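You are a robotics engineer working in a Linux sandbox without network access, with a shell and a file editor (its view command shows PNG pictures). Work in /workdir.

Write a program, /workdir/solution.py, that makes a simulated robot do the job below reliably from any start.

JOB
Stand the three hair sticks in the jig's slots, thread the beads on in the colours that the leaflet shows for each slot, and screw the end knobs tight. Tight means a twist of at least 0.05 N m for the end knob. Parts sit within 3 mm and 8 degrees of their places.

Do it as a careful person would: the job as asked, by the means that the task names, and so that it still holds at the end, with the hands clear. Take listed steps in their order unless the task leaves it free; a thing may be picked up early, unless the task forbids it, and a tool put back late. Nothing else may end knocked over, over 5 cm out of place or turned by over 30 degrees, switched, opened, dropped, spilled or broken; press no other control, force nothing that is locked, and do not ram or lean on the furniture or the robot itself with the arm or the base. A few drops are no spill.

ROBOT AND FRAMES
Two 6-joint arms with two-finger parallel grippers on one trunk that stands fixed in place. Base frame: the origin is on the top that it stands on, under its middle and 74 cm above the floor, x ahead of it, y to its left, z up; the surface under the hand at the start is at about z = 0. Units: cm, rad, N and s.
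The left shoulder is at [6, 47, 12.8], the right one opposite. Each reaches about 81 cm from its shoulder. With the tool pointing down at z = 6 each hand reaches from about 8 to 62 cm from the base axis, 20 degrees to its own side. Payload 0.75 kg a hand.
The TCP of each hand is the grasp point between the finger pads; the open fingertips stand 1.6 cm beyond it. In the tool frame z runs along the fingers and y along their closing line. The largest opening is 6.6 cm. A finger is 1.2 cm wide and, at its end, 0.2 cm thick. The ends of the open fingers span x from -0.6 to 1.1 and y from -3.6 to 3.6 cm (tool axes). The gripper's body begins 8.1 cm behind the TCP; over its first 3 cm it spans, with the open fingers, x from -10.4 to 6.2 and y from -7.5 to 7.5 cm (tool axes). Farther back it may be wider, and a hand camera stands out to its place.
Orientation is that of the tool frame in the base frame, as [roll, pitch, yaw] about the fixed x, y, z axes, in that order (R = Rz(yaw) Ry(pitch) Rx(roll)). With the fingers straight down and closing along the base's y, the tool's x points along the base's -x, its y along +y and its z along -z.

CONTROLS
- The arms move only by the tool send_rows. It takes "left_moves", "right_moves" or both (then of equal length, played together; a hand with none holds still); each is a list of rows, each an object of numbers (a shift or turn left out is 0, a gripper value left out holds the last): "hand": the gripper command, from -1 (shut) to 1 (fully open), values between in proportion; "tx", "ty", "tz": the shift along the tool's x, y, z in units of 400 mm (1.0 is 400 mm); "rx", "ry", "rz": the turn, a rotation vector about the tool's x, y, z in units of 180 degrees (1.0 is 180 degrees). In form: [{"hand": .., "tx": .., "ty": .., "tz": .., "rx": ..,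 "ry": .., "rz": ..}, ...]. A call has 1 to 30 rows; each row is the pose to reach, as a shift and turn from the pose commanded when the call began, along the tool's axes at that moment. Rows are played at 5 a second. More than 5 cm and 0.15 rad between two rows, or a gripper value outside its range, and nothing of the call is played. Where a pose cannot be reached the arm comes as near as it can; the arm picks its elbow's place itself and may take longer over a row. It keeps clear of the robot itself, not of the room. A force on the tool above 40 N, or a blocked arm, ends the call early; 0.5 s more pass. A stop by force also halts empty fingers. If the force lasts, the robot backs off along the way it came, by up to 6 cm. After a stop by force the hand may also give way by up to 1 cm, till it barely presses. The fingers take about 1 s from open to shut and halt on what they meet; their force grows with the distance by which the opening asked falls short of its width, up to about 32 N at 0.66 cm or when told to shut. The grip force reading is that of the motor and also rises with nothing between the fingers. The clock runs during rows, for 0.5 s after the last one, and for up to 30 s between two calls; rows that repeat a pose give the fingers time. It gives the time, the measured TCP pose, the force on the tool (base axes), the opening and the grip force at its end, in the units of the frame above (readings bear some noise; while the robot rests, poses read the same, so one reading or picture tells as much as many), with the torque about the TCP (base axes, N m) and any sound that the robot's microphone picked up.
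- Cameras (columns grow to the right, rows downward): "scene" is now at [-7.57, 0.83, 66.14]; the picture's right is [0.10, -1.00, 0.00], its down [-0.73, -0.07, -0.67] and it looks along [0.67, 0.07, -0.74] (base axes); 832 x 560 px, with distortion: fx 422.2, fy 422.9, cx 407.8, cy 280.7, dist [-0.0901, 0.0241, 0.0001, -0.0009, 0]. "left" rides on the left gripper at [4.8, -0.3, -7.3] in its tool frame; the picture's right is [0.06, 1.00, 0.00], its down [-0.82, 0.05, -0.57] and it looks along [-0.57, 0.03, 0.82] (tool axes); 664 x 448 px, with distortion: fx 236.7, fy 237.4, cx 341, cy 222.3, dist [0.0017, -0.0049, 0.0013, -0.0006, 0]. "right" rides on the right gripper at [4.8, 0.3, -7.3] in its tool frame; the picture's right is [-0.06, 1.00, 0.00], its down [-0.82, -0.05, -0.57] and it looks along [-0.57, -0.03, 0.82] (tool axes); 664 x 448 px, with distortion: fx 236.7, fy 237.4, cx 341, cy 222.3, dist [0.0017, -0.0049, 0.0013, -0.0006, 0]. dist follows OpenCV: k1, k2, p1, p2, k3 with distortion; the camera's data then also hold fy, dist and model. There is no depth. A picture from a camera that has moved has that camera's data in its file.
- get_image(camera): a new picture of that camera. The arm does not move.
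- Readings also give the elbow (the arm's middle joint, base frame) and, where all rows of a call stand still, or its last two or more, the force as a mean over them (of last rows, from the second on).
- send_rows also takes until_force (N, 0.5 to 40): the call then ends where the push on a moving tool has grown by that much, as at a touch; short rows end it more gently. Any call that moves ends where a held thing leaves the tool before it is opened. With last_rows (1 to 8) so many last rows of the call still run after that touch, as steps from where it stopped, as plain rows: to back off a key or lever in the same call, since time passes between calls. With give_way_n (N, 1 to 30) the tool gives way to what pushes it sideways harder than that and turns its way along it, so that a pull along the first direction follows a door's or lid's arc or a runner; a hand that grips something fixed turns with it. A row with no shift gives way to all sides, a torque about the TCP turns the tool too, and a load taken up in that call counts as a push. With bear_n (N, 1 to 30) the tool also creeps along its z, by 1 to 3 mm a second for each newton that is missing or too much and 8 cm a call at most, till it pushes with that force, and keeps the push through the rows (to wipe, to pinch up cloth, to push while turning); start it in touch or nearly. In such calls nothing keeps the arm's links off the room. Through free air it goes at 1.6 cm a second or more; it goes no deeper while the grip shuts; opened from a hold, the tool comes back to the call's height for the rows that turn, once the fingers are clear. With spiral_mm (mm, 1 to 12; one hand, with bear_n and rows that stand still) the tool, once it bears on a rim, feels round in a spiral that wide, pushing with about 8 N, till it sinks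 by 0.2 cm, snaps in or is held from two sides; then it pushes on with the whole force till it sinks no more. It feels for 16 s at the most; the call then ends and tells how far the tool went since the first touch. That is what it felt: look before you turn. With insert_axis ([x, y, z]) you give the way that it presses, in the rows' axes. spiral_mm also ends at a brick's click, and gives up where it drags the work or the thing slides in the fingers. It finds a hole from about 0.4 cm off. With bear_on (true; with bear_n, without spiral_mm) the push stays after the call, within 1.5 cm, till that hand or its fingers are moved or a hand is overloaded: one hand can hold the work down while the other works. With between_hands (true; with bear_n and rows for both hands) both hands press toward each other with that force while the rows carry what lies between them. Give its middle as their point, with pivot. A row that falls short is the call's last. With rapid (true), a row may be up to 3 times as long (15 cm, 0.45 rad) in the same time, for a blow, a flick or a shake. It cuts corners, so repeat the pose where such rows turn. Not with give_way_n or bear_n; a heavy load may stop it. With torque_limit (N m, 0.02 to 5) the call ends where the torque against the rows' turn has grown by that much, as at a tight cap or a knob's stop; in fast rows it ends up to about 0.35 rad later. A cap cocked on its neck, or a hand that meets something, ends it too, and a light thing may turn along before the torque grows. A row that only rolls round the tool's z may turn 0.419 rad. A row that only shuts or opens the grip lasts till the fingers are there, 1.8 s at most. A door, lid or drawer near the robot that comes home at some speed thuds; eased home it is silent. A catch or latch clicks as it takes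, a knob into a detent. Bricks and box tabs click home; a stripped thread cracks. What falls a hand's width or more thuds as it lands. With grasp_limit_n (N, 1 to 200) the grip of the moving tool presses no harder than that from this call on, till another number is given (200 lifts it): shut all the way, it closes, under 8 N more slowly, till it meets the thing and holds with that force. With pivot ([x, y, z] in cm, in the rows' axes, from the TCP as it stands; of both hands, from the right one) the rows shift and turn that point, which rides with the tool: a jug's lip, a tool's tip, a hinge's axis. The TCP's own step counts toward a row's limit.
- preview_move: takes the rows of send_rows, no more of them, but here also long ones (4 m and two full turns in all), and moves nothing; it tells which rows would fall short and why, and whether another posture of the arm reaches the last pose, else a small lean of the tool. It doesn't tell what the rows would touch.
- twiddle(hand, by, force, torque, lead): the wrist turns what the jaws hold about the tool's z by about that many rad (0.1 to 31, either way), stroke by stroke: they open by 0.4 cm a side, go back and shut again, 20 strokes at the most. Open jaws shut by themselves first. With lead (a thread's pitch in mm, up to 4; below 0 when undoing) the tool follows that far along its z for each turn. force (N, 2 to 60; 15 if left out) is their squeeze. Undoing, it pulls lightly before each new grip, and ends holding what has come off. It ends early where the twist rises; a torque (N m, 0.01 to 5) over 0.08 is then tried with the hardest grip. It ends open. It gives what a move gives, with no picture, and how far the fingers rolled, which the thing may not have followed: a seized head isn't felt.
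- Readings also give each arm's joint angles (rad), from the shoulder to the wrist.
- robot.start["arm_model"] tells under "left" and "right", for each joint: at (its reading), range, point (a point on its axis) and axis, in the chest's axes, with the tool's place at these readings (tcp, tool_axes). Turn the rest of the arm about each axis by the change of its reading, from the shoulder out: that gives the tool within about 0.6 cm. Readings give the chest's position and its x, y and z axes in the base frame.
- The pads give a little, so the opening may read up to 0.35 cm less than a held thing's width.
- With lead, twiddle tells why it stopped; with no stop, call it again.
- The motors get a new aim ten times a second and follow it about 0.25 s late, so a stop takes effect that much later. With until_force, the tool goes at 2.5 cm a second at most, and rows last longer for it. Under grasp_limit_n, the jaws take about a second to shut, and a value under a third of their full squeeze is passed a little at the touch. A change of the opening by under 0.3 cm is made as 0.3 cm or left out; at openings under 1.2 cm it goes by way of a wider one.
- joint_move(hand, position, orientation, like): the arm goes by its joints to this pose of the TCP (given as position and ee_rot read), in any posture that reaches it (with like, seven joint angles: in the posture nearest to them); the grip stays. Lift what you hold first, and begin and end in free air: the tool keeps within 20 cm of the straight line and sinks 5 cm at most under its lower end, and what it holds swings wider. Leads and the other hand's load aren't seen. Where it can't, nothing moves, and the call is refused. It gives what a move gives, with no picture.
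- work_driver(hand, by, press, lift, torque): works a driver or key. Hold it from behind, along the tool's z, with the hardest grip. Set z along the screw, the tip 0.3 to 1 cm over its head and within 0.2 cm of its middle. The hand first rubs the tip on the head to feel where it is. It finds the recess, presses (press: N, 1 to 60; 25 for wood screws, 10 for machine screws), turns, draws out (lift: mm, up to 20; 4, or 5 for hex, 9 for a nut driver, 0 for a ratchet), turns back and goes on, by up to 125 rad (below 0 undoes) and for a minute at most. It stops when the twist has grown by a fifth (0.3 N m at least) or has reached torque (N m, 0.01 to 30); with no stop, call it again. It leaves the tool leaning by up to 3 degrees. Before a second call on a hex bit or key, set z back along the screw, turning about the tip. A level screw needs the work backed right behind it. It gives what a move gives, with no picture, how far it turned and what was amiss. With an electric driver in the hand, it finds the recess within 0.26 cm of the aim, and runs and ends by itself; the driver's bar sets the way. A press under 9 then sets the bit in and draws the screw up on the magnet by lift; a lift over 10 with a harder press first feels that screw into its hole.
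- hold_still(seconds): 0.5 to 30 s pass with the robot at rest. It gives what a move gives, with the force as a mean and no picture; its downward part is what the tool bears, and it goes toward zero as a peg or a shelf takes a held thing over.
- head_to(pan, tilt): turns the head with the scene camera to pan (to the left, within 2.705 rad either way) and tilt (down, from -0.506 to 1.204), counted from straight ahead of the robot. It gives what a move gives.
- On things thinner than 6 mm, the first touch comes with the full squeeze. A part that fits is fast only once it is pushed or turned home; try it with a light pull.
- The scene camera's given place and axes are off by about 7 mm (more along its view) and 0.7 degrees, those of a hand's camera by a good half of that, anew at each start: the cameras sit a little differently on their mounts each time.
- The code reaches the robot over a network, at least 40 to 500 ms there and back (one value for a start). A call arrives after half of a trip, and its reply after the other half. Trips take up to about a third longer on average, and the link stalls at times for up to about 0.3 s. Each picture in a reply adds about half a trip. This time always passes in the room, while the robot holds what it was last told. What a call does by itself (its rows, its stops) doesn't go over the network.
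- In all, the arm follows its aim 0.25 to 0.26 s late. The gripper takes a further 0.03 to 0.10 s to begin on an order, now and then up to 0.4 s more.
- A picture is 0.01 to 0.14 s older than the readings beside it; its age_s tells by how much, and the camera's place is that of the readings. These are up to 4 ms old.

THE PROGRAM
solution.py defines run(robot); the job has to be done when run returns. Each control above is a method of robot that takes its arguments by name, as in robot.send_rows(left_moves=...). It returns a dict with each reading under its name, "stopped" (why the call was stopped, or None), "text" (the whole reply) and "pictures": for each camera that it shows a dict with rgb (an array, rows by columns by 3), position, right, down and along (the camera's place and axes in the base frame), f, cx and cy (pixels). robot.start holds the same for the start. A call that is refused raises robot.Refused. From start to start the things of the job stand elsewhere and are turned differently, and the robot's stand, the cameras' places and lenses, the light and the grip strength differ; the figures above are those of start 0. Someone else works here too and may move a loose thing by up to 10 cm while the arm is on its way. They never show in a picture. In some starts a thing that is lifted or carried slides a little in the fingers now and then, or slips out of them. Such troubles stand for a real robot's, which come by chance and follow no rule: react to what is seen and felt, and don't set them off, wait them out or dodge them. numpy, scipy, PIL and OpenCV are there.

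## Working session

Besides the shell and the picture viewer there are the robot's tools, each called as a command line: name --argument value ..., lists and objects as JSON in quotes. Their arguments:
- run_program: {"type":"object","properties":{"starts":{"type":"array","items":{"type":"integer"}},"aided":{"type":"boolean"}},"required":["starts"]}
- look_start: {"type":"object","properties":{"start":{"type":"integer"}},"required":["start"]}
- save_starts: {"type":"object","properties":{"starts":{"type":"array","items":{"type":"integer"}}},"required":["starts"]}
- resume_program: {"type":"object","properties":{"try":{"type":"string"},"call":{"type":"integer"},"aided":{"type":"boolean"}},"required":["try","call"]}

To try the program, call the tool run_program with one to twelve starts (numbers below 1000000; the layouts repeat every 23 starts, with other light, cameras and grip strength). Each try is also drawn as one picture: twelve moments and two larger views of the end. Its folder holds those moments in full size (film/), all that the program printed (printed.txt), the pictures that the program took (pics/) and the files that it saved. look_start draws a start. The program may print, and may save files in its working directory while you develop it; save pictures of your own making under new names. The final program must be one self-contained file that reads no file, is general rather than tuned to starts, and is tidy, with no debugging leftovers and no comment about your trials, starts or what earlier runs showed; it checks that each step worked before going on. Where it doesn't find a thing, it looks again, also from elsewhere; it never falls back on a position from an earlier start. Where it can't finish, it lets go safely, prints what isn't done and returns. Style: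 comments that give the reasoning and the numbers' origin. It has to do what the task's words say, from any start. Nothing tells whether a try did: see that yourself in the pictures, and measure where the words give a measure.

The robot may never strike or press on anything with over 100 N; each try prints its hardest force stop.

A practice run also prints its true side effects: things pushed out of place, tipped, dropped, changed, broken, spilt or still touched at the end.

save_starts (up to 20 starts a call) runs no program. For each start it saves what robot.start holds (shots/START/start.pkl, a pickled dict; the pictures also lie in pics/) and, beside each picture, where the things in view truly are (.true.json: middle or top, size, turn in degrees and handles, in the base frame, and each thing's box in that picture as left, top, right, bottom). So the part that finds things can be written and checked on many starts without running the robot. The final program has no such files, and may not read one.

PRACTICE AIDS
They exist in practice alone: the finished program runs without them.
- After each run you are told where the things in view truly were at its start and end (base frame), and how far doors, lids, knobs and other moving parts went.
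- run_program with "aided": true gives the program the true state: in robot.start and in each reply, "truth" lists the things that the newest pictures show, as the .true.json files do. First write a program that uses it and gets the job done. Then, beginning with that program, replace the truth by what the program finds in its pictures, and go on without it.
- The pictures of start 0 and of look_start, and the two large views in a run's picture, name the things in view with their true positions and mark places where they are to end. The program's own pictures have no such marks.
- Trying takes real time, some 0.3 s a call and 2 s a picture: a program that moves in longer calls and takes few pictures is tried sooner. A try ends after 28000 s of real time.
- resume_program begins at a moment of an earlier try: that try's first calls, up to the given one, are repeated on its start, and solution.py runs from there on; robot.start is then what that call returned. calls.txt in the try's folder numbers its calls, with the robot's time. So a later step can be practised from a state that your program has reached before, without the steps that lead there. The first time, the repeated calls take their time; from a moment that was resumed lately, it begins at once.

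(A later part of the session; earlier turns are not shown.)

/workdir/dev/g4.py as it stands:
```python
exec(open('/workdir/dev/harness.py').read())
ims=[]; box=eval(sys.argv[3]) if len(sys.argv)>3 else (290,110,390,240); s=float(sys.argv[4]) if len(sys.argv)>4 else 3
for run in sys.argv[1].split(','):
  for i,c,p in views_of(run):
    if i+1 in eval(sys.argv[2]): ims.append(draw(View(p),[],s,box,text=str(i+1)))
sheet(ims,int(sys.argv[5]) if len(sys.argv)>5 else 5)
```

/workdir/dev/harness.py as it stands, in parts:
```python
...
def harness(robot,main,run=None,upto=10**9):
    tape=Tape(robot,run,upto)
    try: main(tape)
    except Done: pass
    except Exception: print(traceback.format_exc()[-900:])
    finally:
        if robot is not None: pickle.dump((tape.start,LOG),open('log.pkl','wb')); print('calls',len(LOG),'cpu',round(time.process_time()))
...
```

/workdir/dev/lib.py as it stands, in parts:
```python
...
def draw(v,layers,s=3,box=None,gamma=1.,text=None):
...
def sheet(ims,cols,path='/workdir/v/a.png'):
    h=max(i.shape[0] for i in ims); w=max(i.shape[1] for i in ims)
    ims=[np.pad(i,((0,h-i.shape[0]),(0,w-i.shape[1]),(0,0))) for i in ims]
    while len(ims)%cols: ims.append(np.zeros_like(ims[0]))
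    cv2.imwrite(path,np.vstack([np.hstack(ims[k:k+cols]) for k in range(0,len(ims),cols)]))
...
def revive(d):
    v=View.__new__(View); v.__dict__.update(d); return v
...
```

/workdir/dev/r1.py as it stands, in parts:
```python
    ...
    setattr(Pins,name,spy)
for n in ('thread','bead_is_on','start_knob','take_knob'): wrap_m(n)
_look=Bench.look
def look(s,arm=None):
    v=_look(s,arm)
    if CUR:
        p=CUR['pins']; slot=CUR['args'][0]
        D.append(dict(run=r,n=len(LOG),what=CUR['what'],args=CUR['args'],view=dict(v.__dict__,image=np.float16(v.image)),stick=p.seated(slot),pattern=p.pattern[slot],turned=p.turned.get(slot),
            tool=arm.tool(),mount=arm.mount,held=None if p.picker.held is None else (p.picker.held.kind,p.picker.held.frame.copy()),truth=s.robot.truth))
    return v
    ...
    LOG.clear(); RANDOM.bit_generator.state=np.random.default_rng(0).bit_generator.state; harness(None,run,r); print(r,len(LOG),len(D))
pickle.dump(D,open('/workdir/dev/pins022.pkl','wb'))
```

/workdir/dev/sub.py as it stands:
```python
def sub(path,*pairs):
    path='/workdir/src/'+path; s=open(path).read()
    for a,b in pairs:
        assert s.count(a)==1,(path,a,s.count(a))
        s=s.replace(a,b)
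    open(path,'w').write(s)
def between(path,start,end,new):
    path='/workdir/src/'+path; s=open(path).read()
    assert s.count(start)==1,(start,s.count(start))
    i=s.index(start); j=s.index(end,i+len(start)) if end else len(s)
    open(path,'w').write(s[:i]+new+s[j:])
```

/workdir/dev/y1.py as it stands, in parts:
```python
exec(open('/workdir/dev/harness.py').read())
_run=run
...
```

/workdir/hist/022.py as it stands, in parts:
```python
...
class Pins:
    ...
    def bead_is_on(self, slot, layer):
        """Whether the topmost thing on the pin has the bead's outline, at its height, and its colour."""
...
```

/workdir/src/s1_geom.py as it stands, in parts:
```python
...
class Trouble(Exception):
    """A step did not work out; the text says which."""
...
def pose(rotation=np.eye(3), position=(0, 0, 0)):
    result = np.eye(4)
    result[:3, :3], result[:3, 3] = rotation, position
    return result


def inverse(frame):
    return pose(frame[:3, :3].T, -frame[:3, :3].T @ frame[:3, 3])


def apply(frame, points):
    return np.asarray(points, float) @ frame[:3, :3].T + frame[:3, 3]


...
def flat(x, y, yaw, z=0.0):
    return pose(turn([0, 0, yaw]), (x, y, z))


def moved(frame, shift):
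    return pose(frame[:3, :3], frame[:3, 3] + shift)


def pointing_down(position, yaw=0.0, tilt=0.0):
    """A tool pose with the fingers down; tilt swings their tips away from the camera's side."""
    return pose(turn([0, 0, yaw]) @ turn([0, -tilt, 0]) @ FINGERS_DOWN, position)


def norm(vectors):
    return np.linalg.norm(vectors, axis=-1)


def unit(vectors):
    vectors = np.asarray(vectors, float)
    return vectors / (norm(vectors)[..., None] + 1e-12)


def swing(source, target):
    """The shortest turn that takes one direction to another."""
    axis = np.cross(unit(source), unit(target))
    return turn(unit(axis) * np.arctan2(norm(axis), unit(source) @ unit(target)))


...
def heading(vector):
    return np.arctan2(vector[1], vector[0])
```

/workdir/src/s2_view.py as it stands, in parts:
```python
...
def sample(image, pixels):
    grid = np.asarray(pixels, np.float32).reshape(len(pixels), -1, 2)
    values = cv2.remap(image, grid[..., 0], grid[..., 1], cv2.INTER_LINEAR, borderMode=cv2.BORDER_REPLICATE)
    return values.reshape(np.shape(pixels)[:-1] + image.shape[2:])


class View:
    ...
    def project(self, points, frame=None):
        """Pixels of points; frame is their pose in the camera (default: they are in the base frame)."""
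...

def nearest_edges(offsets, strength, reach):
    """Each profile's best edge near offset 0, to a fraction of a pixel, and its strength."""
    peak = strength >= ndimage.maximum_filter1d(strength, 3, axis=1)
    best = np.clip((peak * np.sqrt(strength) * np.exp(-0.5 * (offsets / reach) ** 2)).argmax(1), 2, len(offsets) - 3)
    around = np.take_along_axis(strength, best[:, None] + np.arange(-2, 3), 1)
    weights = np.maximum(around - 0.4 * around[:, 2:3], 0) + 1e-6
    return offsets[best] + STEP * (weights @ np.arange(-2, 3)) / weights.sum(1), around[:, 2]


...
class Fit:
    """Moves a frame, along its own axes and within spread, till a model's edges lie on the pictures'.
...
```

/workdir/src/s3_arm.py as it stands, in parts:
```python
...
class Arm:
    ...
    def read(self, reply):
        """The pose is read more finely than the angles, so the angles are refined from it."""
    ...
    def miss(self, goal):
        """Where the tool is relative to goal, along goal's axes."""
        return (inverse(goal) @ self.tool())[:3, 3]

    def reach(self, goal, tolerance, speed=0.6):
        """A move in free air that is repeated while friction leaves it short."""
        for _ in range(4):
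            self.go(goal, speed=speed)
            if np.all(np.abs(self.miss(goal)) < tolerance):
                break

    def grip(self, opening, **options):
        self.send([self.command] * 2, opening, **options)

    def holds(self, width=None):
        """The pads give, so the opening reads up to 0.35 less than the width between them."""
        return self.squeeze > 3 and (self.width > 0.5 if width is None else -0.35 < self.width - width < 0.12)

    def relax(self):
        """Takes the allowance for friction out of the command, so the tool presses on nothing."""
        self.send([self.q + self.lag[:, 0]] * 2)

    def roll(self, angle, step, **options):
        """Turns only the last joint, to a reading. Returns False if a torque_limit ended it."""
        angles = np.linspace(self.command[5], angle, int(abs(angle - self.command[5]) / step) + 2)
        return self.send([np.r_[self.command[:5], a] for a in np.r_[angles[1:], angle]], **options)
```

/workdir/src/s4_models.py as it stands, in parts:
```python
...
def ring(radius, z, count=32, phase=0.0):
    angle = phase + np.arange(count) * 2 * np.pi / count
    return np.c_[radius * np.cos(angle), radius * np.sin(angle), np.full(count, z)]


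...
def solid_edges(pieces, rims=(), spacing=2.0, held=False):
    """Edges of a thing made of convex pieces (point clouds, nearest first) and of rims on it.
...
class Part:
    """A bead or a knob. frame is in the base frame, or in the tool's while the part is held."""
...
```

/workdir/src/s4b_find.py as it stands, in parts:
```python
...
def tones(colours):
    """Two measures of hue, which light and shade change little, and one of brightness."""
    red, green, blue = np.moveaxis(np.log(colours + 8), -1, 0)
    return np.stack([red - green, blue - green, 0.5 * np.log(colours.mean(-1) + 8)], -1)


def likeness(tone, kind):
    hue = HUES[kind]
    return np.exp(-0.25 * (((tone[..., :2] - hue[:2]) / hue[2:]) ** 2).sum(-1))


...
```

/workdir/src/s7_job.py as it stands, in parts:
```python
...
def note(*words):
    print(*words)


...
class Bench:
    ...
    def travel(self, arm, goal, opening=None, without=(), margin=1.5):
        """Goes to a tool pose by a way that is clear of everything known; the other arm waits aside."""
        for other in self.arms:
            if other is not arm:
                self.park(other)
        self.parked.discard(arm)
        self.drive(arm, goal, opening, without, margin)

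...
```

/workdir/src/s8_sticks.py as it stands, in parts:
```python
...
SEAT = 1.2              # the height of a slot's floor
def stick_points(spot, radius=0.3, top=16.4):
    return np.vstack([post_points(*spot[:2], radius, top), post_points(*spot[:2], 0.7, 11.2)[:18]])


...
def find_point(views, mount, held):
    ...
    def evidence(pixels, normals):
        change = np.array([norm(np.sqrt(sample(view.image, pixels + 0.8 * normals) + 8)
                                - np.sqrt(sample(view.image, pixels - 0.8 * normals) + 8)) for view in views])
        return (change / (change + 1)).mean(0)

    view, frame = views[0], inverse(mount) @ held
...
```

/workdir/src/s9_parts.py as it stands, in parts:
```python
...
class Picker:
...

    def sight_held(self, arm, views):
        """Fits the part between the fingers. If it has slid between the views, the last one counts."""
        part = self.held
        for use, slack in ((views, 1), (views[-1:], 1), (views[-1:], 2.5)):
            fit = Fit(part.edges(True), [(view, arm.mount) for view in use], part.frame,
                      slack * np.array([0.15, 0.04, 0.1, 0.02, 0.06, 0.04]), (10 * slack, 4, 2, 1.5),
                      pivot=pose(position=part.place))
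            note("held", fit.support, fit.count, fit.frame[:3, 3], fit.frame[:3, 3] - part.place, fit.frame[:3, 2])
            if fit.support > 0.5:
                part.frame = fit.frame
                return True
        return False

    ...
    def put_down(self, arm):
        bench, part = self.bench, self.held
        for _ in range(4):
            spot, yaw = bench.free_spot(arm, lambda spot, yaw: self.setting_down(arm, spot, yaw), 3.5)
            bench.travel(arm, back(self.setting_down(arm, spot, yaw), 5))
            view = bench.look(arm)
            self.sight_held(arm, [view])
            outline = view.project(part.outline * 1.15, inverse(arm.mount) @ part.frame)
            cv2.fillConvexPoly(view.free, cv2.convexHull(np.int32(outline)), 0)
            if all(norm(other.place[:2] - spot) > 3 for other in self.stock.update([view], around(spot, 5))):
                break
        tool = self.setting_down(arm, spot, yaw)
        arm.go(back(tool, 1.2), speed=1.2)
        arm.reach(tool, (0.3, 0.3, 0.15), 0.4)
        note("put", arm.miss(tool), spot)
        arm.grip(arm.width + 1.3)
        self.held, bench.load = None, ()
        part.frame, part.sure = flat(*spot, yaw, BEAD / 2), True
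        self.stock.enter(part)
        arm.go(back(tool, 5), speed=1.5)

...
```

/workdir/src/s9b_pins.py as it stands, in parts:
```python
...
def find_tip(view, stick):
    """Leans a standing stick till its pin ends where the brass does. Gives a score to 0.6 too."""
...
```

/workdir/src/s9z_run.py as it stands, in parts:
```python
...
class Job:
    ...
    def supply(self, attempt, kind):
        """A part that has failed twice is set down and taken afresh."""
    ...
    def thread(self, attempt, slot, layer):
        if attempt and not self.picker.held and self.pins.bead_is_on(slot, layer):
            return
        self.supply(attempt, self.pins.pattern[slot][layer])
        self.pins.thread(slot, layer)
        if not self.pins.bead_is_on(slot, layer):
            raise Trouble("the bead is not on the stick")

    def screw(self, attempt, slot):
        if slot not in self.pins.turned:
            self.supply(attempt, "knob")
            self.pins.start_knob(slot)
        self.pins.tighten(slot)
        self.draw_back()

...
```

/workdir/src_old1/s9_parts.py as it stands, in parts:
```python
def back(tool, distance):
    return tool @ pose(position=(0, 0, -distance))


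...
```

```bash
cd /workdir; cat > dev/p5.py <<'E'
exec(open('/workdir/dev/harness.py').read()); QUIET=None
def lean_over(stick, point, shift):
    """The stick, leant about its foot so that a point on it moves by shift."""
    return pose(swing(point - stick[:3, 3], point + shift - stick[:3, 3]) @ stick[:3, :3], stick[:3, 3])
def level_shifts(reach, step):
    return np.array(list(itertools.product(*[np.arange(-reach, reach, step)] * 2, [0])))
def find_topmost(view, stick, kind, foot):
    part, shifts = Part(kind, stick @ pose(position=(0, 0, foot + BEAD / 2))), level_shifts(0.7, 0.03)
    moves = (view.project(part.place + shifts) - view.project(part.place))[:, None]
    facing = heading(inverse(part.frame) @ view.camera[:, 3])
    face = np.vstack([ring(0.52, 0.6, 12, facing)[np.arange(-4, 5)], ring(0.7, 0.4, 12, facing)[np.arange(-3, 4)]])
    colour = likeness(tones(sample(view.image, view.project(apply(part.frame, face)) + moves)), kind).mean(1)
    edges, best = solid_edges([part.outline], spacing=1.5), (-1,)
    for yaw in np.radians(range(0, 360 // (part.sides or 24), 15)):
        _, pixels, normals = edges(view, inverse(view.camera) @ part.frame @ flat(0, 0, yaw))
        change = norm(np.sqrt(sample(view.image, pixels + moves + normals) + 8) - np.sqrt(sample(view.image, pixels + moves - normals) + 8))
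        score = (change / (change + 1)).mean(1) * (0.3 + colour)
        if score.max() > best[0]:
            best = score.max(), score.argmax(), yaw
    fit = Fit(edges, [(view, view.camera)], moved(part.frame, shifts[best[1]]) @ flat(0, 0, best[2]), [0.05, 0.05, 0.05, 0.02, 0.02, 0.1], (2, 1.5))
    return fit, colour[best[1]], best[0]
D=pickle.load(open('/workdir/dev/pins022.pkl','rb')); ims=[]; last=None; k=0
for d in D:
    k=k+1 if last==(d['what'],d['args']) else 0; last=(d['what'],d['args'])
    v=revive(d['view']); v.image=np.float32(v.image); a=d['args']
    if d['what']!=sys.argv[1]: continue
    if d['what']=='thread':
        if a[1]==0 or abs((inverse(d['stick'])@d['tool'])[2,3]-20.6)>.7 or norm((inverse(d['stick'])@d['tool'])[:2,3])>2: continue
        kind,foot=d['pattern'][a[1]-1],BEAD_FLOOR+BEAD*(a[1]-1)
    elif d['what']=='start_knob':
        if abs((inverse(d['stick'])@d['tool'])[2,3]-20.6)>.7 or norm((inverse(d['stick'])@d['tool'])[:2,3])>2: continue
        kind,foot=d['pattern'][3],BEAD_FLOOR+BEAD*3
    elif d['what']=='bead_is_on': kind,foot=d['pattern'][a[1]],BEAD_FLOOR+BEAD*a[1]
    else: kind,foot='knob',15+.4*max(0,1-d['turned']/38)
    t=time.time(); fit,col,sc=find_topmost(v,d['stick'],kind,foot)
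    off=(inverse(d['stick'])@fit.frame)[:3,3]; s2,tsc=find_tip(v,d['stick']); tip=apply(inverse(d['stick'])@s2,(0,0,15.5))
    print(d['run'][-1],d['n'],a,kind,'sup %.2f col %.2f sc %.2f'%(fit.support,col,sc),off[:2]*15.5/off[2],'%.2f'%(off[2]-foot-.6),tip[:2],'%.2f'%tsc)
    c=v.project(fit.frame[:3,3]); ims.append(draw(v,[fit.pixels[fit.good],fit.pixels[~fit.good]],3,(c[0]-25,c[1]-25,c[0]+25,c[1]+25),text=str(d['n'])))
sheet(ims,9)
E
python dev/p5.py thread; cp v/a.png v/b1.png;  python dev/p5.py start_knob; cp v/a.png v/b2.png; python dev/p5.py bead_is_on; cp v/a.png v/b3.png; python -c "
import cv2,numpy as np
cv2.imwrite('v/a.png',np.vstack([cv2.imread(f'v/b{i}.png') for i in (1,2,3)]))"
```

```text
1 338 (0, 1) green sup 0.81 col 0.63 sc 0.73 [-0.08 -0.05] -0.01 [-0.02  0.02] 0.52
1 432 (0, 2) white sup 0.84 col 0.68 sc 0.64 [-0.12  0.  ] -0.00 [0.02 0.02] 0.52
1 458 (1, 2) yellow sup 0.50 col 0.46 sc 0.53 [0.23 0.01] -0.01 [0.06 0.04] 0.39
1 512 (0, 3) pink sup 0.81 col 0.68 sc 0.72 [ 0.06 -0.08] -0.02 [0.04 0.02] 0.44
1 578 (2, 3) yellow sup 0.63 col 0.58 sc 0.58 [-0.34 -0.31] -0.02 [-0.24 -0.18] 0.29
4 316 (0, 1) green sup 0.56 col 0.67 sc 0.65 [0.11 0.02] -0.00 [0.22 0.  ] 0.58
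4 396 (0, 2) white sup 0.91 col 0.83 sc 0.78 [ 0.17 -0.02] 0.01 [0.24 0.  ] 0.57
4 422 (1, 2) yellow sup 0.74 col 0.57 sc 0.58 [0.   0.08] -0.02 [-0.1   0.04] 0.47
4 447 (2, 2) green sup 0.64 col 0.58 sc 0.58 [-0.12 -0.05] -0.01 [-0.16 -0.  ] 0.52
4 478 (0, 3) pink sup 0.82 col 0.76 sc 0.73 [ 0.28 -0.08] -0.01 [0.24 0.  ] 0.49
4 503 (1, 3) blue sup 0.69 col 0.56 sc 0.55 [-0.17  0.01] -0.01 [-0.2   0.04] 0.60
4 527 (2, 3) yellow sup 0.90 col 0.67 sc 0.68 [-0.   -0.02] -0.03 [-0.21 -0.5 ] 0.33
4 536 (2, 3) yellow sup 0.86 col 0.68 sc 0.70 [-0.15 -0.01] -0.03 [-0.39 -0.54] 0.34
4 564 (2, 3) yellow sup 0.96 col 0.69 sc 0.70 [-0.2  0. ] -0.02 [-0.37 -0.5 ] 0.34
4 622 (2, 3) yellow sup 0.84 col 0.60 sc 0.68 [0.31 0.26] 0.01 [0.36 0.28] 0.38
4 891 (2,) pink sup 0.90 col 0.74 sc 0.72 [0.38 0.3 ] -0.01 [0.34 0.3 ] 0.31
1 265 (0, 0) green sup 0.72 col 0.66 sc 0.68 [-0.06 -0.02] -0.01 [-0.02  0.04] 0.54
1 295 (1, 0) blue sup 0.64 col 0.65 sc 0.66 [ 0.04 -0.01] -0.01 [0.   0.08] 0.55
1 322 (2, 0) pink sup 0.85 col 0.65 sc 0.65 [-0.38 -0.06] -0.00 [-0.3  -0.03] 0.44
1 351 (0, 1) white sup 0.90 col 0.70 sc 0.70 [-0.14  0.13] 0.00 [0.   0.14] 0.56
1 392 (1, 1) yellow sup 0.48 col 0.41 sc 0.51 [0.02 0.02] 0.01 [0.1  0.02] 0.48
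1 418 (2, 1) green sup 0.78 col 0.51 sc 0.58 [-0.27 -0.28] -0.01 [-0.26 -0.19] 0.51
1 444 (0, 2) pink sup 0.84 col 0.68 sc 0.71 [ 0.09 -0.09] -0.01 [0.02 0.02] 0.40
1 470 (1, 2) blue sup 0.73 col 0.53 sc 0.52 [0.16 0.07] -0.01 [0.16 0.08] 0.56
1 496 (2, 2) yellow sup 0.94 col 0.50 sc 0.57 [-0.36 -0.31] -0.03 [-0.45 -0.61] 0.33
1 523 (0, 3) white sup 1.00 col 0.69 sc 0.79 [-0.01 -0.  ] 0.01 [0. 0.] 0.35
1 564 (1, 3) white sup 1.00 col 0.69 sc 0.84 [0.04 0.08] 0.01 [0.08 0.04] 0.27
1 588 (2, 3) pink sup 0.91 col 0.69 sc 0.71 [-0.26 -0.32] -0.02 [-0.26 -0.25] 0.33
4 248 (0, 0) green sup 0.43 col 0.63 sc 0.60 [ 0.08 -0.03] -0.00 [ 0.22 -0.06] 0.57
4 275 (1, 0) blue sup 0.74 col 0.65 sc 0.59 [ 0.08 -0.02] -0.02 [-0.    0.02] 0.53
4 302 (2, 0) pink sup 0.49 col 0.83 sc 0.67 [-0.1   0.06] -0.00 [-0.18  0.08] 0.47
4 328 (0, 1) white sup 0.91 col 0.84 sc 0.78 [ 0.18 -0.04] -0.00 [0.24 0.  ] 0.60
4 355 (1, 1) yellow sup 0.79 col 0.52 sc 0.58 [-0.01  0.05] -0.01 [-0.1   0.04] 0.50
4 382 (2, 1) green sup 0.45 col 0.59 sc 0.58 [-0.33 -0.07] -0.01 [-0.2 -0. ] 0.49
4 407 (0, 2) pink sup 0.75 col 0.76 sc 0.70 [ 0.28 -0.05] -0.02 [0.28 0.02] 0.52
4 433 (1, 2) blue sup 0.83 col 0.64 sc 0.55 [-0.18 -0.02] -0.01 [-0.16  0.04] 0.59
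4 461 (2, 2) yellow sup 0.88 col 0.65 sc 0.66 [-0.02  0.02] -0.03 [-0.31 -0.46] 0.34
4 464 (2, 2) yellow sup 0.85 col 0.62 sc 0.64 [-0.04  0.03] -0.03 [-0.   0.1] 0.35
4 489 (0, 3) white sup 1.00 col 0.82 sc 0.87 [0.32 0.01] 0.01 [0.24 0.  ] 0.33
4 513 (1, 3) white sup 1.00 col 0.88 sc 0.95 [-0.24 -0.  ] 0.01 [-0.26  0.04] 0.29
4 576 (2, 3) pink sup 0.32 col 0.00 sc 0.21 [-0.09  0.13] 0.01 [0.38 0.24] 0.44
4 579 (2, 3) pink sup 0.38 col 0.00 sc 0.21 [-0.1   0.08] 0.01 [0.38 0.2 ] 0.46
4 634 (2, 3) pink sup 0.86 col 0.74 sc 0.71 [0.38 0.31] -0.01 [0.34 0.3 ] 0.28
```

View /workdir/v/a.png

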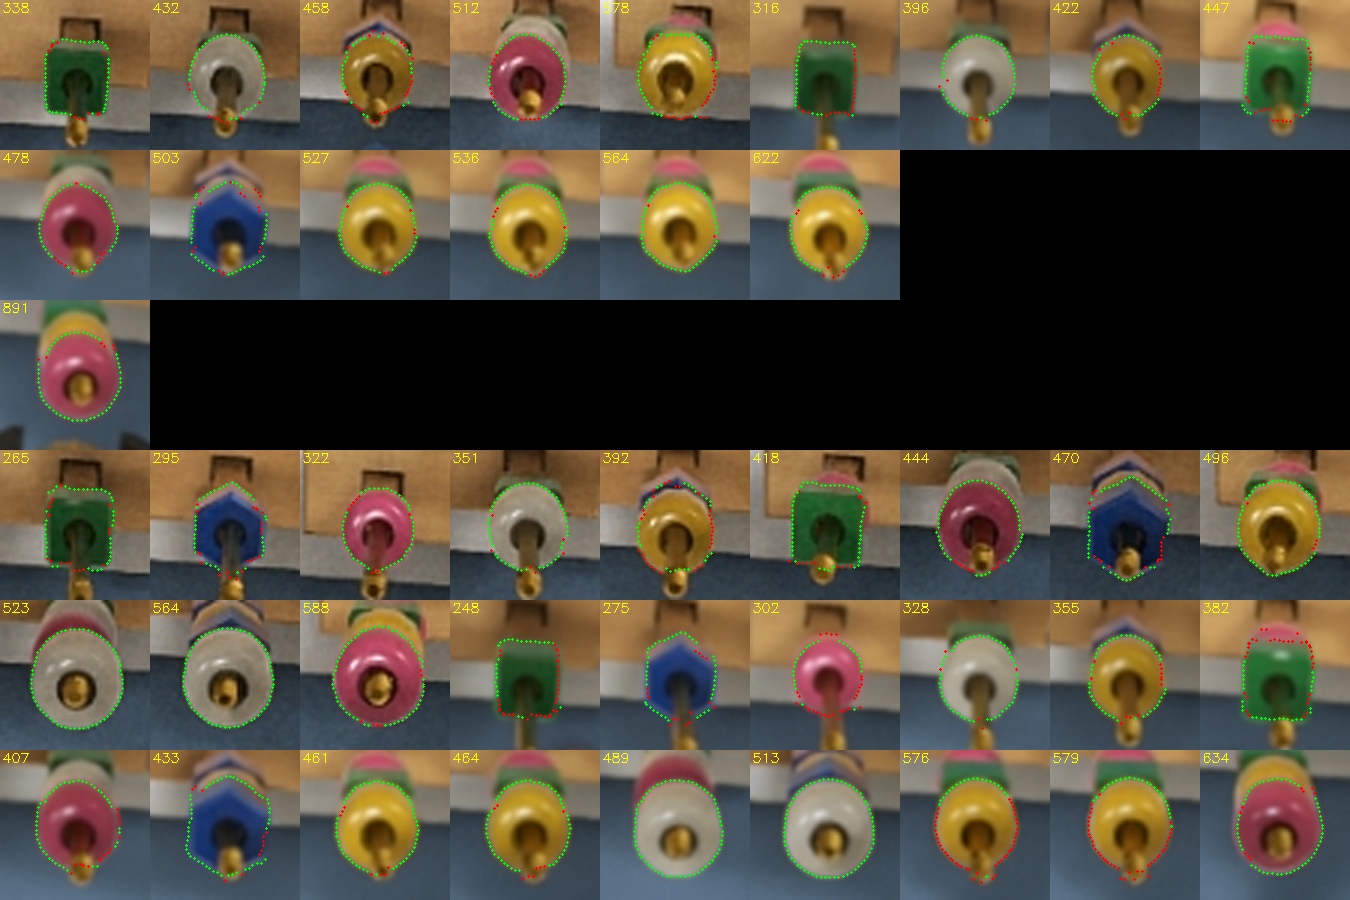

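```bash
cd /workdir; python dev/p5.py take_knob | cut -c1-70 | awk '{printf "%s | ", $0} NR%2==0 {print ""}'; python dev/g4.py 022_start1 "(612,701,718)" "(270,100,410,260)" 2.5 4; cp v/a.png v/b2.png; python dev/p5.py take_knob >/dev/null; python -c "
import cv2,numpy as np
a,b=cv2.imread('v/a.png'),cv2.imread('v/b2.png')
cv2.imwrite('v/a.png',np.vstack([a,b[:,:1350]]))"
```

```text
1 616 (0, 0.0) knob sup 0.85 col 0.64 sc 0.67 [-0.16 -0.14] 0.01 [-0.6 | 1 624 (0, 0.0) knob sup 1.00 col 0.65 sc 0.71 [0.04 0.01] 0.01 [-0.69  | 
1 632 (0, 0.0) knob sup 0.92 col 0.62 sc 0.67 [0.12 0.14] -0.00 [-0.63 | 1 640 (0, 0.0) knob sup 0.88 col 0.65 sc 0.71 [0.11 0.19] 0.00 [-0.61  | 
1 648 (0, 0.0) knob sup 0.90 col 0.61 sc 0.69 [0.2  0.25] 0.00 [-0.53  | 1 656 (0, 0.0) knob sup 0.90 col 0.63 sc 0.71 [0.2  0.35] -0.00 [-0.53 | 
1 665 (0, 0.0) knob sup 0.95 col 0.64 sc 0.71 [-0.06  0.24] -0.00 [-0. | 4 678 (0, 0.0) knob sup 0.81 col 0.68 sc 0.68 [0.18 0.07] -0.00 [-0.37 | 
4 687 (0, 0.0) knob sup 0.93 col 0.68 sc 0.71 [ 0.11 -0.06] -0.01 [-0. | 4 695 (0, 0.0) knob sup 0.87 col 0.64 sc 0.69 [0.17 0.03] -0.01 [-0.71 | 
4 703 (0, 0.0) knob sup 0.93 col 0.66 sc 0.71 [0.1 0.1] -0.02 [-0.71   | 4 711 (0, 0.0) knob sup 0.91 col 0.65 sc 0.70 [0.18 0.14] -0.01 [-0.67 | 
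4 719 (0, 0.0) knob sup 0.90 col 0.67 sc 0.73 [0.23 0.16] -0.01 [-0.59 | 4 727 (0, 0.0) knob sup 0.91 col 0.67 sc 0.73 [0.23 0.14] -0.02 [-0.57 | 
4 767 (1, 0.0) knob sup 0.73 col 0.65 sc 0.68 [-0.22  0.11] 0.01 [-0.7 | 4 775 (1, 0.0) knob sup 0.87 col 0.69 sc 0.74 [-0.1   0.07] -0.00 [-0. | 
4 783 (1, 0.0) knob sup 0.88 col 0.63 sc 0.71 [-0.06  0.16] 0.01 [-0.5 | 4 791 (1, 0.0) knob sup 0.81 col 0.67 sc 0.70 [0.2  0.34] 0.01 [-0.63  | 
4 799 (1, 0.0) knob sup 0.93 col 0.63 sc 0.69 [0.17 0.36] 0.01 [-0.67  | 4 807 (1, 0.0) knob sup 0.93 col 0.69 sc 0.73 [0.17 0.37] -0.00 [-0.3  | 
4 815 (1, 0.0) knob sup 0.92 col 0.63 sc 0.70 [-0.2   0.36] 0.01 [-0.5 | 4 829 (1, 0.0) knob sup 0.93 col 0.67 sc 0.72 [0.28 0.45] 0.00 [-0.47  | 
4 842 (1, 0.0) knob sup 0.83 col 0.66 sc 0.70 [-0.14  0.4 ] 0.02 [-0.5 | 4 849 (1, 0.0) knob sup 0.94 col 0.70 sc 0.77 [-0.17  0.1 ] -0.00 [0.1 | 
4 903 (2, 0.0) knob sup 0.87 col 0.64 sc 0.68 [0.22 0.43] 0.00 [-0.3   | 4 911 (2, 0.0) knob sup 0.80 col 0.75 sc 0.67 [0.2  0.39] -0.01 [-0.34 | 
4 919 (2, 0.0) knob sup 0.72 col 0.71 sc 0.66 [0.22 0.43] -0.01 [-0.32 | 4 925 (2, 0.0) knob sup 0.81 col 0.68 sc 0.70 [-0.35  0.43] 0.01 [ 0.6 | 
4 936 (2, 0.0) knob sup 0.77 col 0.77 sc 0.69 [0.05 0.46] -0.00 [-0.52 | 4 944 (2, 0.0) knob sup 0.89 col 0.66 sc 0.68 [-0.21  0.31] -0.01 [-0. | 
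4 950 (2, 0.0) knob sup 0.79 col 0.69 sc 0.68 [-0.37  0.46] 0.01 [ 0.6 | 4 957 (2, 0.0) knob sup 0.75 col 0.71 sc 0.65 [-0.37  0.46] 0.00 [ 0.6 | 
4 965 (2, 0.0) knob sup 0.90 col 0.70 sc 0.70 [-0.37  0.37] -0.00 [ 0. | 4 973 (2, 0.0) knob sup 0.78 col 0.70 sc 0.69 [-0.35  0.19] -0.00 [-0. | 
4 988 (2, 0.0) knob sup 0.77 col 0.77 sc 0.69 [0.32 0.47] 0.03 [-0.41  | 4 997 (2, 0.0) knob sup 0.79 col 0.77 sc 0.71 [0.28 0.14] 0.01 [-0.49  | 
```

View /workdir/v/a.png

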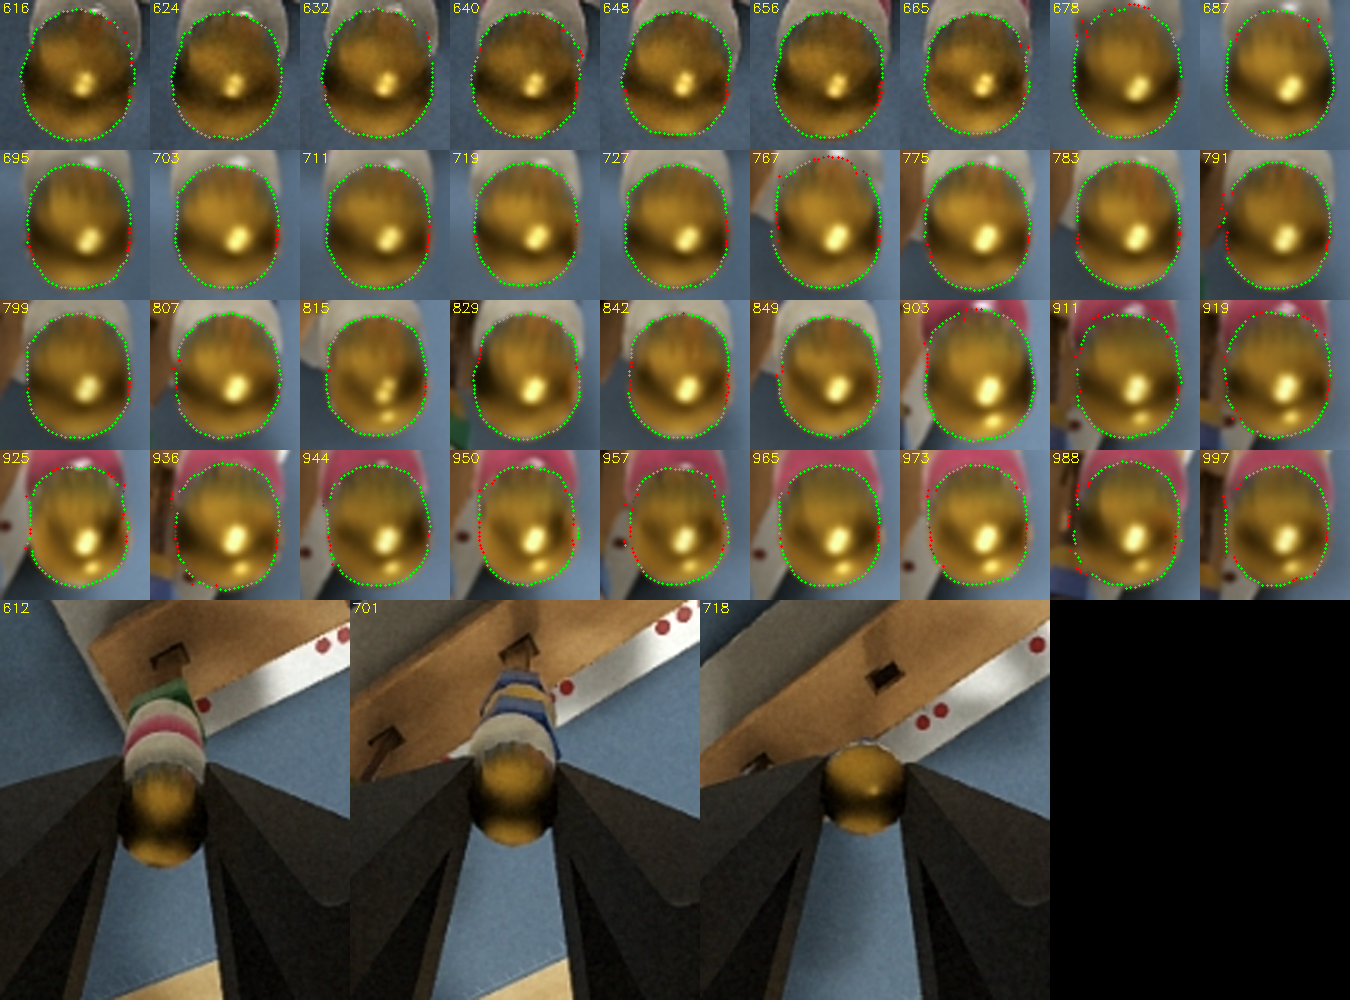

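```bash
cd /workdir; cat > src/s9b_pins.py <<'E'


# ---------------------------------------------------------------- beads and knobs on the sticks

BEAD_FLOOR = 10.2       # along a stick, where the lowest bead rests on the collar
STROKE = 2.8            # the last joint turns by 3.05 either way; turning down tightens
PLAY = 0.8              # a pin's lean in its slot (0.4) and the arm's error together


def level_shifts(reach, step):
    return np.array(list(itertools.product(*[np.arange(-reach, reach, step)] * 2, [0])))


def leant(stick, point):
    """The stick leant about its foot to pass through a point."""
    return pose(swing(stick[:3, 2], point - stick[:3, 3]) @ stick[:3, :3], stick[:3, 3])


def find_topmost(view, part):
    """Shifts the topmost part on a pin on to its outline and its colour. None if it is not there."""
    shifts = level_shifts(PLAY, 0.03)
    moves = (view.project(part.place + shifts) - view.project(part.place))[:, None]
    # A bead's sides mirror the jig and the pin hides the far part of its top.
    facing = heading(inverse(part.frame) @ view.camera[:, 3])
    face = np.vstack([ring(0.52, 0.6, 12, facing)[np.arange(-4, 5)], ring(0.7, 0.4, 12, facing)[np.arange(-3, 4)]])
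    colour = likeness(tones(sample(view.image, view.project(apply(part.frame, face)) + moves)), part.kind).mean(1)
    edges, best, frame = solid_edges([part.outline], spacing=1.5), 0.33, None
    for yaw in np.radians(range(0, 360 // (part.sides or 24), 15)):
        _, pixels, normals = edges(view, inverse(view.camera) @ part.frame @ flat(0, 0, yaw))
        score = contrast(view, pixels + moves, normals).mean(1) * (0.3 + colour) if len(pixels) > 12 else colour * 0
        if score.max() > best:          # without its colour no outline scores above 0.3
            best, frame = score.max(), moved(part.frame, shifts[score.argmax()]) @ flat(0, 0, yaw)
    note("topmost", part.kind, best, None if frame is None else frame[:3, 3] - part.place)
    if frame is None:
        return None
    return Fit(edges, [(view, view.camera)], frame, [0.05, 0.05, 0.05, 0.02, 0.02, 0.1], (2, 1.5)).frame[:3, 3]


def find_tip(view, stick, reach):
    """Where a standing stick's pin ends, and a score to 0.6: its brass is yellower than what is round it."""
    frame, tip = inverse(view.camera) @ stick, apply(stick, (0, 0, STICK_LENGTH))
    _, pixels, normals = solid_edges([BRASS_WORK[0]], spacing=0.5, held=True)(view, frame)
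    onward = normals @ unit(view.project(tip) - view.project(tip - UP))
    end, sides, shifts = onward > 0.5, np.abs(onward) < 0.3, level_shifts(reach, 0.02)
    trials = pixels + (view.project(tip + shifts) - view.project(tip))[:, None]
    yellow = np.float32(np.clip(view.image @ [0.5, 0.5, -1], -40, 80) / 120)
    score = (sample(yellow, trials - 1.3 * normals) - sample(yellow, trials + 1.3 * normals)) @ (
        end / end.sum() + sides / sides.sum()) / 2
    return tip + shifts[score.argmax()], score.max()


class Pins:
    """Threads beads on the standing sticks and screws the knobs on, all with the left hand."""

    def __init__(self, bench, picker, pattern):
        self.bench, self.arm, self.picker = bench, bench.left, picker
        self.kinds = [beads + ["knob"] for beads in pattern]
        self.turned = [0.0, 0.0, 0.0]       # how far each knob was turned on its thread

    def seated(self, slot):
        return self.bench.jig @ flat(0, SLOTS[slot], 0, SEAT)

    def part_on(self, slot, layer):
        """A part in its place. A knob starts 0.4 above the beads and comes down on them in about 38 rad."""
        gap = 0.4 * max(0, 1 - self.turned[slot] / 38) if layer == LAYERS else 0
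        return Part(self.kinds[slot][layer], moved(self.seated(slot), (BEAD_FLOOR + BEAD * (layer + 0.5) + gap) * UP))

    def is_on(self, slot, layer):
        bench, arm, stick = self.bench, self.arm, self.seated(slot)
        bench.travel(arm, pointing_down(apply(stick, (0, 0, STICK_LENGTH + 4.5)), heading(stick[:, 0])), 3.0)
        return find_topmost(bench.look(arm), self.part_on(slot, layer)) is not None

    def over_pin(self, stick, height):
        """The tool pose that holds the part's foot on the pin's line, height above its tip."""
        part = self.picker.held
        level = pointing_down((0, 0, 0), heading(self.bench.jig[:, 0]))[:3, :3]
        rotation = swing(level @ part.frame[:3, 2], stick[:3, 2]) @ level
        return pose(rotation, apply(stick, (0, 0, STICK_LENGTH + height)) - rotation @ apply(part.frame, (0, 0, -0.6)))

    def aim(self, slot, layer):
        """Brings the part just over the pin, which leans a little in its slot. Returns the stick's pose.

        Part and pin are seen in one picture, so the camera's and the arm's errors mostly cancel.
        A blue bead fades into the mat, so the part is first seen against the jig."""
        bench, arm, stick = self.bench, self.arm, self.seated(slot)
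        bench.travel(arm, moved(self.over_pin(stick, 4), bench.jig[:3, :3] @ (-8.5, np.copysign(2.9, -SLOTS[slot]), 0)))
        views = [bench.look(arm)]
        bench.travel(arm, self.over_pin(stick, 4.5))
        arm.reach(self.over_pin(stick, 4), 0.2)
        views.append(bench.look(arm))
        if not self.picker.sight_held(arm, views):
            raise Trouble("the part was not made out in the hand")
        # From the third bead on the tip is seen against the bead below, and a yellow one hides it.
        # That bead sits within 0.15 of the pin's line, though.
        below = find_topmost(views[-1], self.part_on(slot, layer - 1)) if layer > 1 else None
        if below is None:
            tip, score = find_tip(views[-1], stick, PLAY)
            if score < 0.15 or layer > 2:
                raise Trouble(f"the pin in slot {slot + 1} was not made out")
        else:
            tip, score = find_tip(views[-1], leant(stick, below), 0.15)
            if score < 0.2:
                tip = apply(leant(stick, below), (0, 0, STICK_LENGTH))
        note("pin", score, apply(inverse(stick), tip))
        stick = leant(stick, tip)
        arm.go(self.over_pin(stick, 1.5), speed=0.6)
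        arm.reach(self.over_pin(stick, 0.45), (0.06, 0.06, 0.2), 0.4)
        return stick

    def thread(self, slot, layer):
        """Slides the held bead down to just over its seat and lets go.

        If the bead is held up on the way, the soft arm lags its command."""
        bench, arm = self.bench, self.arm
        stick = self.aim(slot, layer)
        for height in [-0.55, -0.9] + [-1.4 - BEAD * k for k in range(LAYERS - layer)]:
            arm.go(self.over_pin(stick, height), speed=0.4, free=False)
            note("  down", height, arm.miss(self.over_pin(stick, height)))
            if arm.miss(self.over_pin(stick, height))[2] < (-0.35 if height > -2 else -0.6):
                raise Trouble("the bead did not slide down the pin")
        clear = self.over_pin(stick, 2.9)
        self.picker.release(arm, 2.8)
        arm.go(clear, speed=1.5)
        bench.room.things["stood", slot] = stick_points(stick[:3, 3], 0.8, 16.7)

    def beads_follow(self, slot):
        """Lifts the knob by a bead's height and back. If it is on the thread, the beads stay put in the picture."""
        bench, arm = self.bench, self.arm
        before, rest = bench.look(arm), arm.tool()
        arm.go(moved(rest, BEAD * UP), speed=0.4, free=False)
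        after = bench.look(arm)
        arm.go(rest, speed=0.4, free=False)
        stick = leant(self.seated(slot), apply(rest, self.picker.held.place))
        facing = heading(inverse(stick) @ before.camera[:, 3])
        wall = apply(stick, np.vstack([ring(0.75, z, 16, facing)[[-1, 0, 1]] for z in np.arange(9.5, 14.6, 0.1)]))
        colours = sample(before.image, before.project(wall))
        risen, stayed = (norm(sample(after.image, view.project(wall)) - colours).mean() for view in (before, after))
        note("follow", risen, stayed)
        return risen < stayed

    def start_knob(self, slot):
        """Presses the knob on the thread and turns it for one stroke."""
        arm = self.arm
        stick = self.aim(slot, LAYERS)
        arm.grip(0, grasp_limit_n=200)
        arm.go(self.over_pin(stick, -0.45), speed=0.25, free=False)
        start = arm.q[5]
        note("pressed", arm.miss(self.over_pin(stick, -0.45)), arm.reply["left_force"])
        arm.roll(-STROKE, 0.25, torque_limit=0.05)
        arm.relax()
        if not self.beads_follow(slot):
            arm.roll(STROKE, 0.25)          # undone for certain, so that lifting it cannot draw the stick out
            raise Trouble("the knob did not catch the thread")
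        self.turned[slot] = start - arm.q[5]
        self.picker.release(arm, 3.2)

    def take_knob(self, slot, raised):
        """Shuts the fingers on a knob that is on its pin, with the wrist turned back for a stroke."""
        bench, arm, knob = self.bench, self.arm, self.part_on(slot, LAYERS)
        level = SEAT + BEAD_FLOOR + LAYERS * BEAD + 0.42 + raised + FINGERTIP       # the fingertips clear the beads
        if norm(arm.tool()[:3, 3] - knob.place) > 2:
            bench.travel(arm, pointing_down(knob.place + 4.5 * UP), 3.2)
            arm.go(pointing_down(np.r_[knob.place[:2], level]), speed=0.8)
        arm.grip(3.2)
        arm.roll(STROKE, 0.4)
        place = find_topmost(bench.look(arm), knob)
        if place is None:
            raise Trouble("the knob was not made out on its pin")
        tool = pointing_down(np.r_[place[:2], level], heading(arm.tool()[:, 1]) - np.pi / 2)
        arm.reach(tool @ pose(position=(-0.05, 0, 0)), (0.08, 0.15, 0.12), 0.3)
        arm.grip(0, grasp_limit_n=200)
        note("regrip", arm.miss(tool), arm.width, arm.squeeze)
        arm.relax()

    def tighten(self, slot):
        """Strokes till the twist rises, then slow turns well past the 0.05 N m asked.

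        The fingers slip at about 0.13 N m, so they stop at 0.09."""
        arm, raised = self.arm, 0.0
        self.bench.room.things["stood", slot] = stick_points(self.seated(slot)[:3, 3], 0.8, 18.1)
        try:
            for _ in range(16):
                self.take_knob(slot, raised)
                if not arm.holds(1.27):     # wider than a squeezed knob: the fingers are on the top bead
                    raised += 0.15 * (arm.width > 1)
                    continue
                start = arm.q[5]
                free = arm.roll(1 - STROKE, 0.22, torque_limit=0.04) and arm.roll(-STROKE, 0.1, torque_limit=0.04)
                self.turned[slot] += start - arm.q[5]
                note("stroke", free, self.turned[slot], arm.width, arm.reply["left_ft_torque"][2])
                if not free and arm.q[5] > 1 - STROKE and self.snug():
                    return
        finally:
            arm.grip(3.2)
        raise Trouble("the knob did not come tight")

    def snug(self):
        """Tight means that the twist twice ends a slow turn, and at the same angle."""
        arm, ends = self.arm, []
        for _ in range(2):
            arm.roll(min(arm.command[5] + 0.25, 2.95), 0.1)
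            if arm.roll(max(arm.command[5] - 1.2, -2.95), 0.05, torque_limit=0.09):
                note("snug: no stop", arm.q[5], arm.reply["left_ft_torque"][2])
                return False
            ends.append(arm.q[5])
            note("snug", arm.q[5], arm.width, arm.reply["left_ft_torque"][2])
        arm.roll(min(arm.command[5] + 0.22, 2.95), 0.1)       # back to the middle of the blade's play in its slot
        return abs(ends[0] - ends[1]) < 0.3 and arm.holds(1.27)
E
python - <<'E'
exec(open('dev/sub.py').read())
sub('s2_view.py',('''def nearest_edges(''','''def contrast(view, pixels, normals):
    """0 to 1: how much the colour changes across an edge. The root evens out light and shade."""
    change = norm(np.sqrt(sample(view.image, pixels + normals) + 8) - np.sqrt(sample(view.image, pixels - normals) + 8))
    return change / (change + 1)


def nearest_edges('''))
sub('s8_sticks.py',('''        change = np.array([norm(np.sqrt(sample(view.image, pixels + 0.8 * normals) + 8)
                                - np.sqrt(sample(view.image, pixels - 0.8 * normals) + 8)) for view in views])
        return (change / (change + 1)).mean(0)
''','''        return np.mean([contrast(view, pixels, 0.8 * normals) for view in views], 0)
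'''))
sub('s9_parts.py',('''        arm.grip(arm.width + 1.3)
        self.held, bench.load = None, ()
''','''        self.release(arm, arm.width + 1.3)
'''),('''    def sight_held(''','''    def release(self, arm, opening):
        arm.grip(opening)
        self.held, self.bench.load = None, ()

    def sight_held('''))
sub('s9z_run.py',('''        if attempt and not self.picker.held and self.pins.bead_is_on(slot, layer):
            return
        self.supply(attempt, self.pins.pattern[slot][layer])
        self.pins.thread(slot, layer)
        if not self.pins.bead_is_on(slot, layer):''','''        if attempt and not self.picker.held and self.pins.is_on(slot, layer):
            return
        self.supply(attempt, self.pins.kinds[slot][layer])
        self.pins.thread(slot, layer)
        if not self.pins.is_on(slot, layer):'''),
('''        if slot not in self.pins.turned:
''','''        if not (attempt and not self.picker.held and self.pins.is_on(slot, LAYERS)):
'''))
E
cat runs/019_start0/notes.txt | cut -c1-150 | head -60; grep -n -i "left the tool" runs/*/calls.txt | cut -c1-160 | head -20
```

```text
0| == find the kit and read the leaflet 0.00 0
8| rack 0.75 [34.8  40.75] 0.03
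22| calibrated 7 7 [ 1.14  0.13 -0.37  0.83  0.86 -2.14] [ 1.05  0.9  -0.  ] 0.92
22| stock [[green 0.94 [36.  2.]] [pink 0.94 [46. 40.]] [pink 0.94 [44. -1.]] [pink 0.94 [28. -2.]] [knob 0.89 [38. -2.]] [white 0.87 [46. 36.]] [whit
24| leaflet 0.67 2.65 0.10 0.10
26| leaflet 0.57 2.65 0.10 0.09
26| == stand a stick in slot 3 41.30 26
28| stick 0.36 31 0.98 [30.09 40.45 10.5 ] [-0.06 -0.02  1.  ]
31| stick 0.60 104 0.83 [30.01 40.47 10.51] [-0.04 -0.02  1.  ]
34| grip 1.13 31.70
62| turn 120 0.19 [0.38 0.41 0.4  0.98 0.88 0.8  0.7  0.49 0.62 0.76 0.83 0.93]
62| TROUBLE the blade was not made out
74| held [0.81] [0.26 0.   0.8 ] [ 0.05  0.   10.49]
74| point [-0.02  0.06] 0.87
101| turn 53 0.19 [0.93 0.91 0.28 0.28 0.35 0.22 0.33 0.3  0.41 0.47 0.49 0.92]
101| TROUBLE the blade was not made out
113| held [0.82] [0.25 0.   0.79] [ 0.05 -0.   10.49]
113| point [-0.02  0.06] 0.90
140| turn 52 0.19 [0.31 0.93 0.33 0.36 0.34 0.44 0.36 0.44 0.47 0.49 0.49 0.43]
140| TROUBLE the blade was not made out
152| held [0.82] [0.26 0.   0.79] [ 0.06 -0.   10.49]
152| point [-0.04  0.06] 0.89
179| turn 18 0.23 [0.28 0.89 0.94 0.93 0.85 0.23 0.28 0.29 0.41 0.42 0.35 0.29]
179| TROUBLE the blade was not made out
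180| STOPPED send_rows stopped in row 12 (left hand): the held thing left the tool; the commanded pose is now the measured one
180| TROUBLE stopped in row 12 (left hand): the held thing left the tool
184| stick 0.58 52 0.71 [34.56 40.8  10.49] [-0.03  0.02  1.  ]
187| stick 0.57 94 0.85 [34.57 40.77 10.5 ] [-0.02  0.03  1.  ]
190| grip 1.18 32.30
218| turn 110 0.17 [0.6  0.31 0.37 0.35 0.98 0.42 0.97 0.99 0.9  0.8  0.71 0.48]
218| TROUBLE the blade was not made out
230| held [0.81] [0.25 0.   0.48] [-0.01 -0.03 10.18]
230| point [ 0.04 -0.04] 0.81
257| turn 143 0.02 [0.63 0.75 0.82 0.92 0.99 0.95 0.99 1.   0.9  0.8  0.71 0.54]
269| held [0.84] [0.25 0.   0.68] [ 0.03 -0.   10.38]
269| point [0.   0.06] 0.93
272| drift 0.92 286 [-0.07  0.1  -0.31  0.08 -0.04 -0.08]
279|   peck 0 [-0.01  0.06 -0.09]
285| held [0.85] [0.26 0.   0.68] [ 0.05  0.09 10.37]
285|   depth [-0.01 -0.   -0.17] [-0.   -0.02 -4.13]
288| stick 0.47 44 0.65 [32.99 11.32 10.92] [0. 0. 1.]
288| == stand a stick in slot 2 294.60 288
290| stick 0.64 61 0.95 [39.59 40.7  10.51] [0.02 0.03 1.  ]
293| stick 0.65 107 0.83 [39.57 40.68 10.56] [0.02 0.04 1.  ]
296| grip 1.18 32.10
324| turn 94 0.22 [0.21 0.22 0.25 0.27 0.41 0.41 0.4  0.83 0.95 0.97 0.93 1.02]
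324| TROUBLE the blade was not made out
336| held [0.84] [0.31 0.   0.69] [ 0.93  0.02 10.37]
336| point [ 0.02 -0.16] 0.52
363| turn 72 0.05 [0.91 0.81 0.75 0.66 0.31 0.66 0.76 0.84 0.95 0.97 0.93 1.01]
375| held [0.85] [0.31 0.   0.69] [ 0.94  0.01 10.37]
375| point [-0.14  0.08] 0.92
378| drift 0.93 279 [-0.2   0.23 -0.21 -0.06  0.04  0.05]
385|   peck 0 [ 0.01  0.01 -0.05]
391| held [0.85] [0.32 0.   0.67] [ 0.94  0.01 10.35]
391|   depth [-0.06  0.05 -0.22] [-0.03  0.08 -4.07]
394| stick 0.63 65 0.77 [33.22 17.05 10.93] [ 0.01 -0.02  1.  ]
394| == stand a stick in slot 1 404.00 394
```

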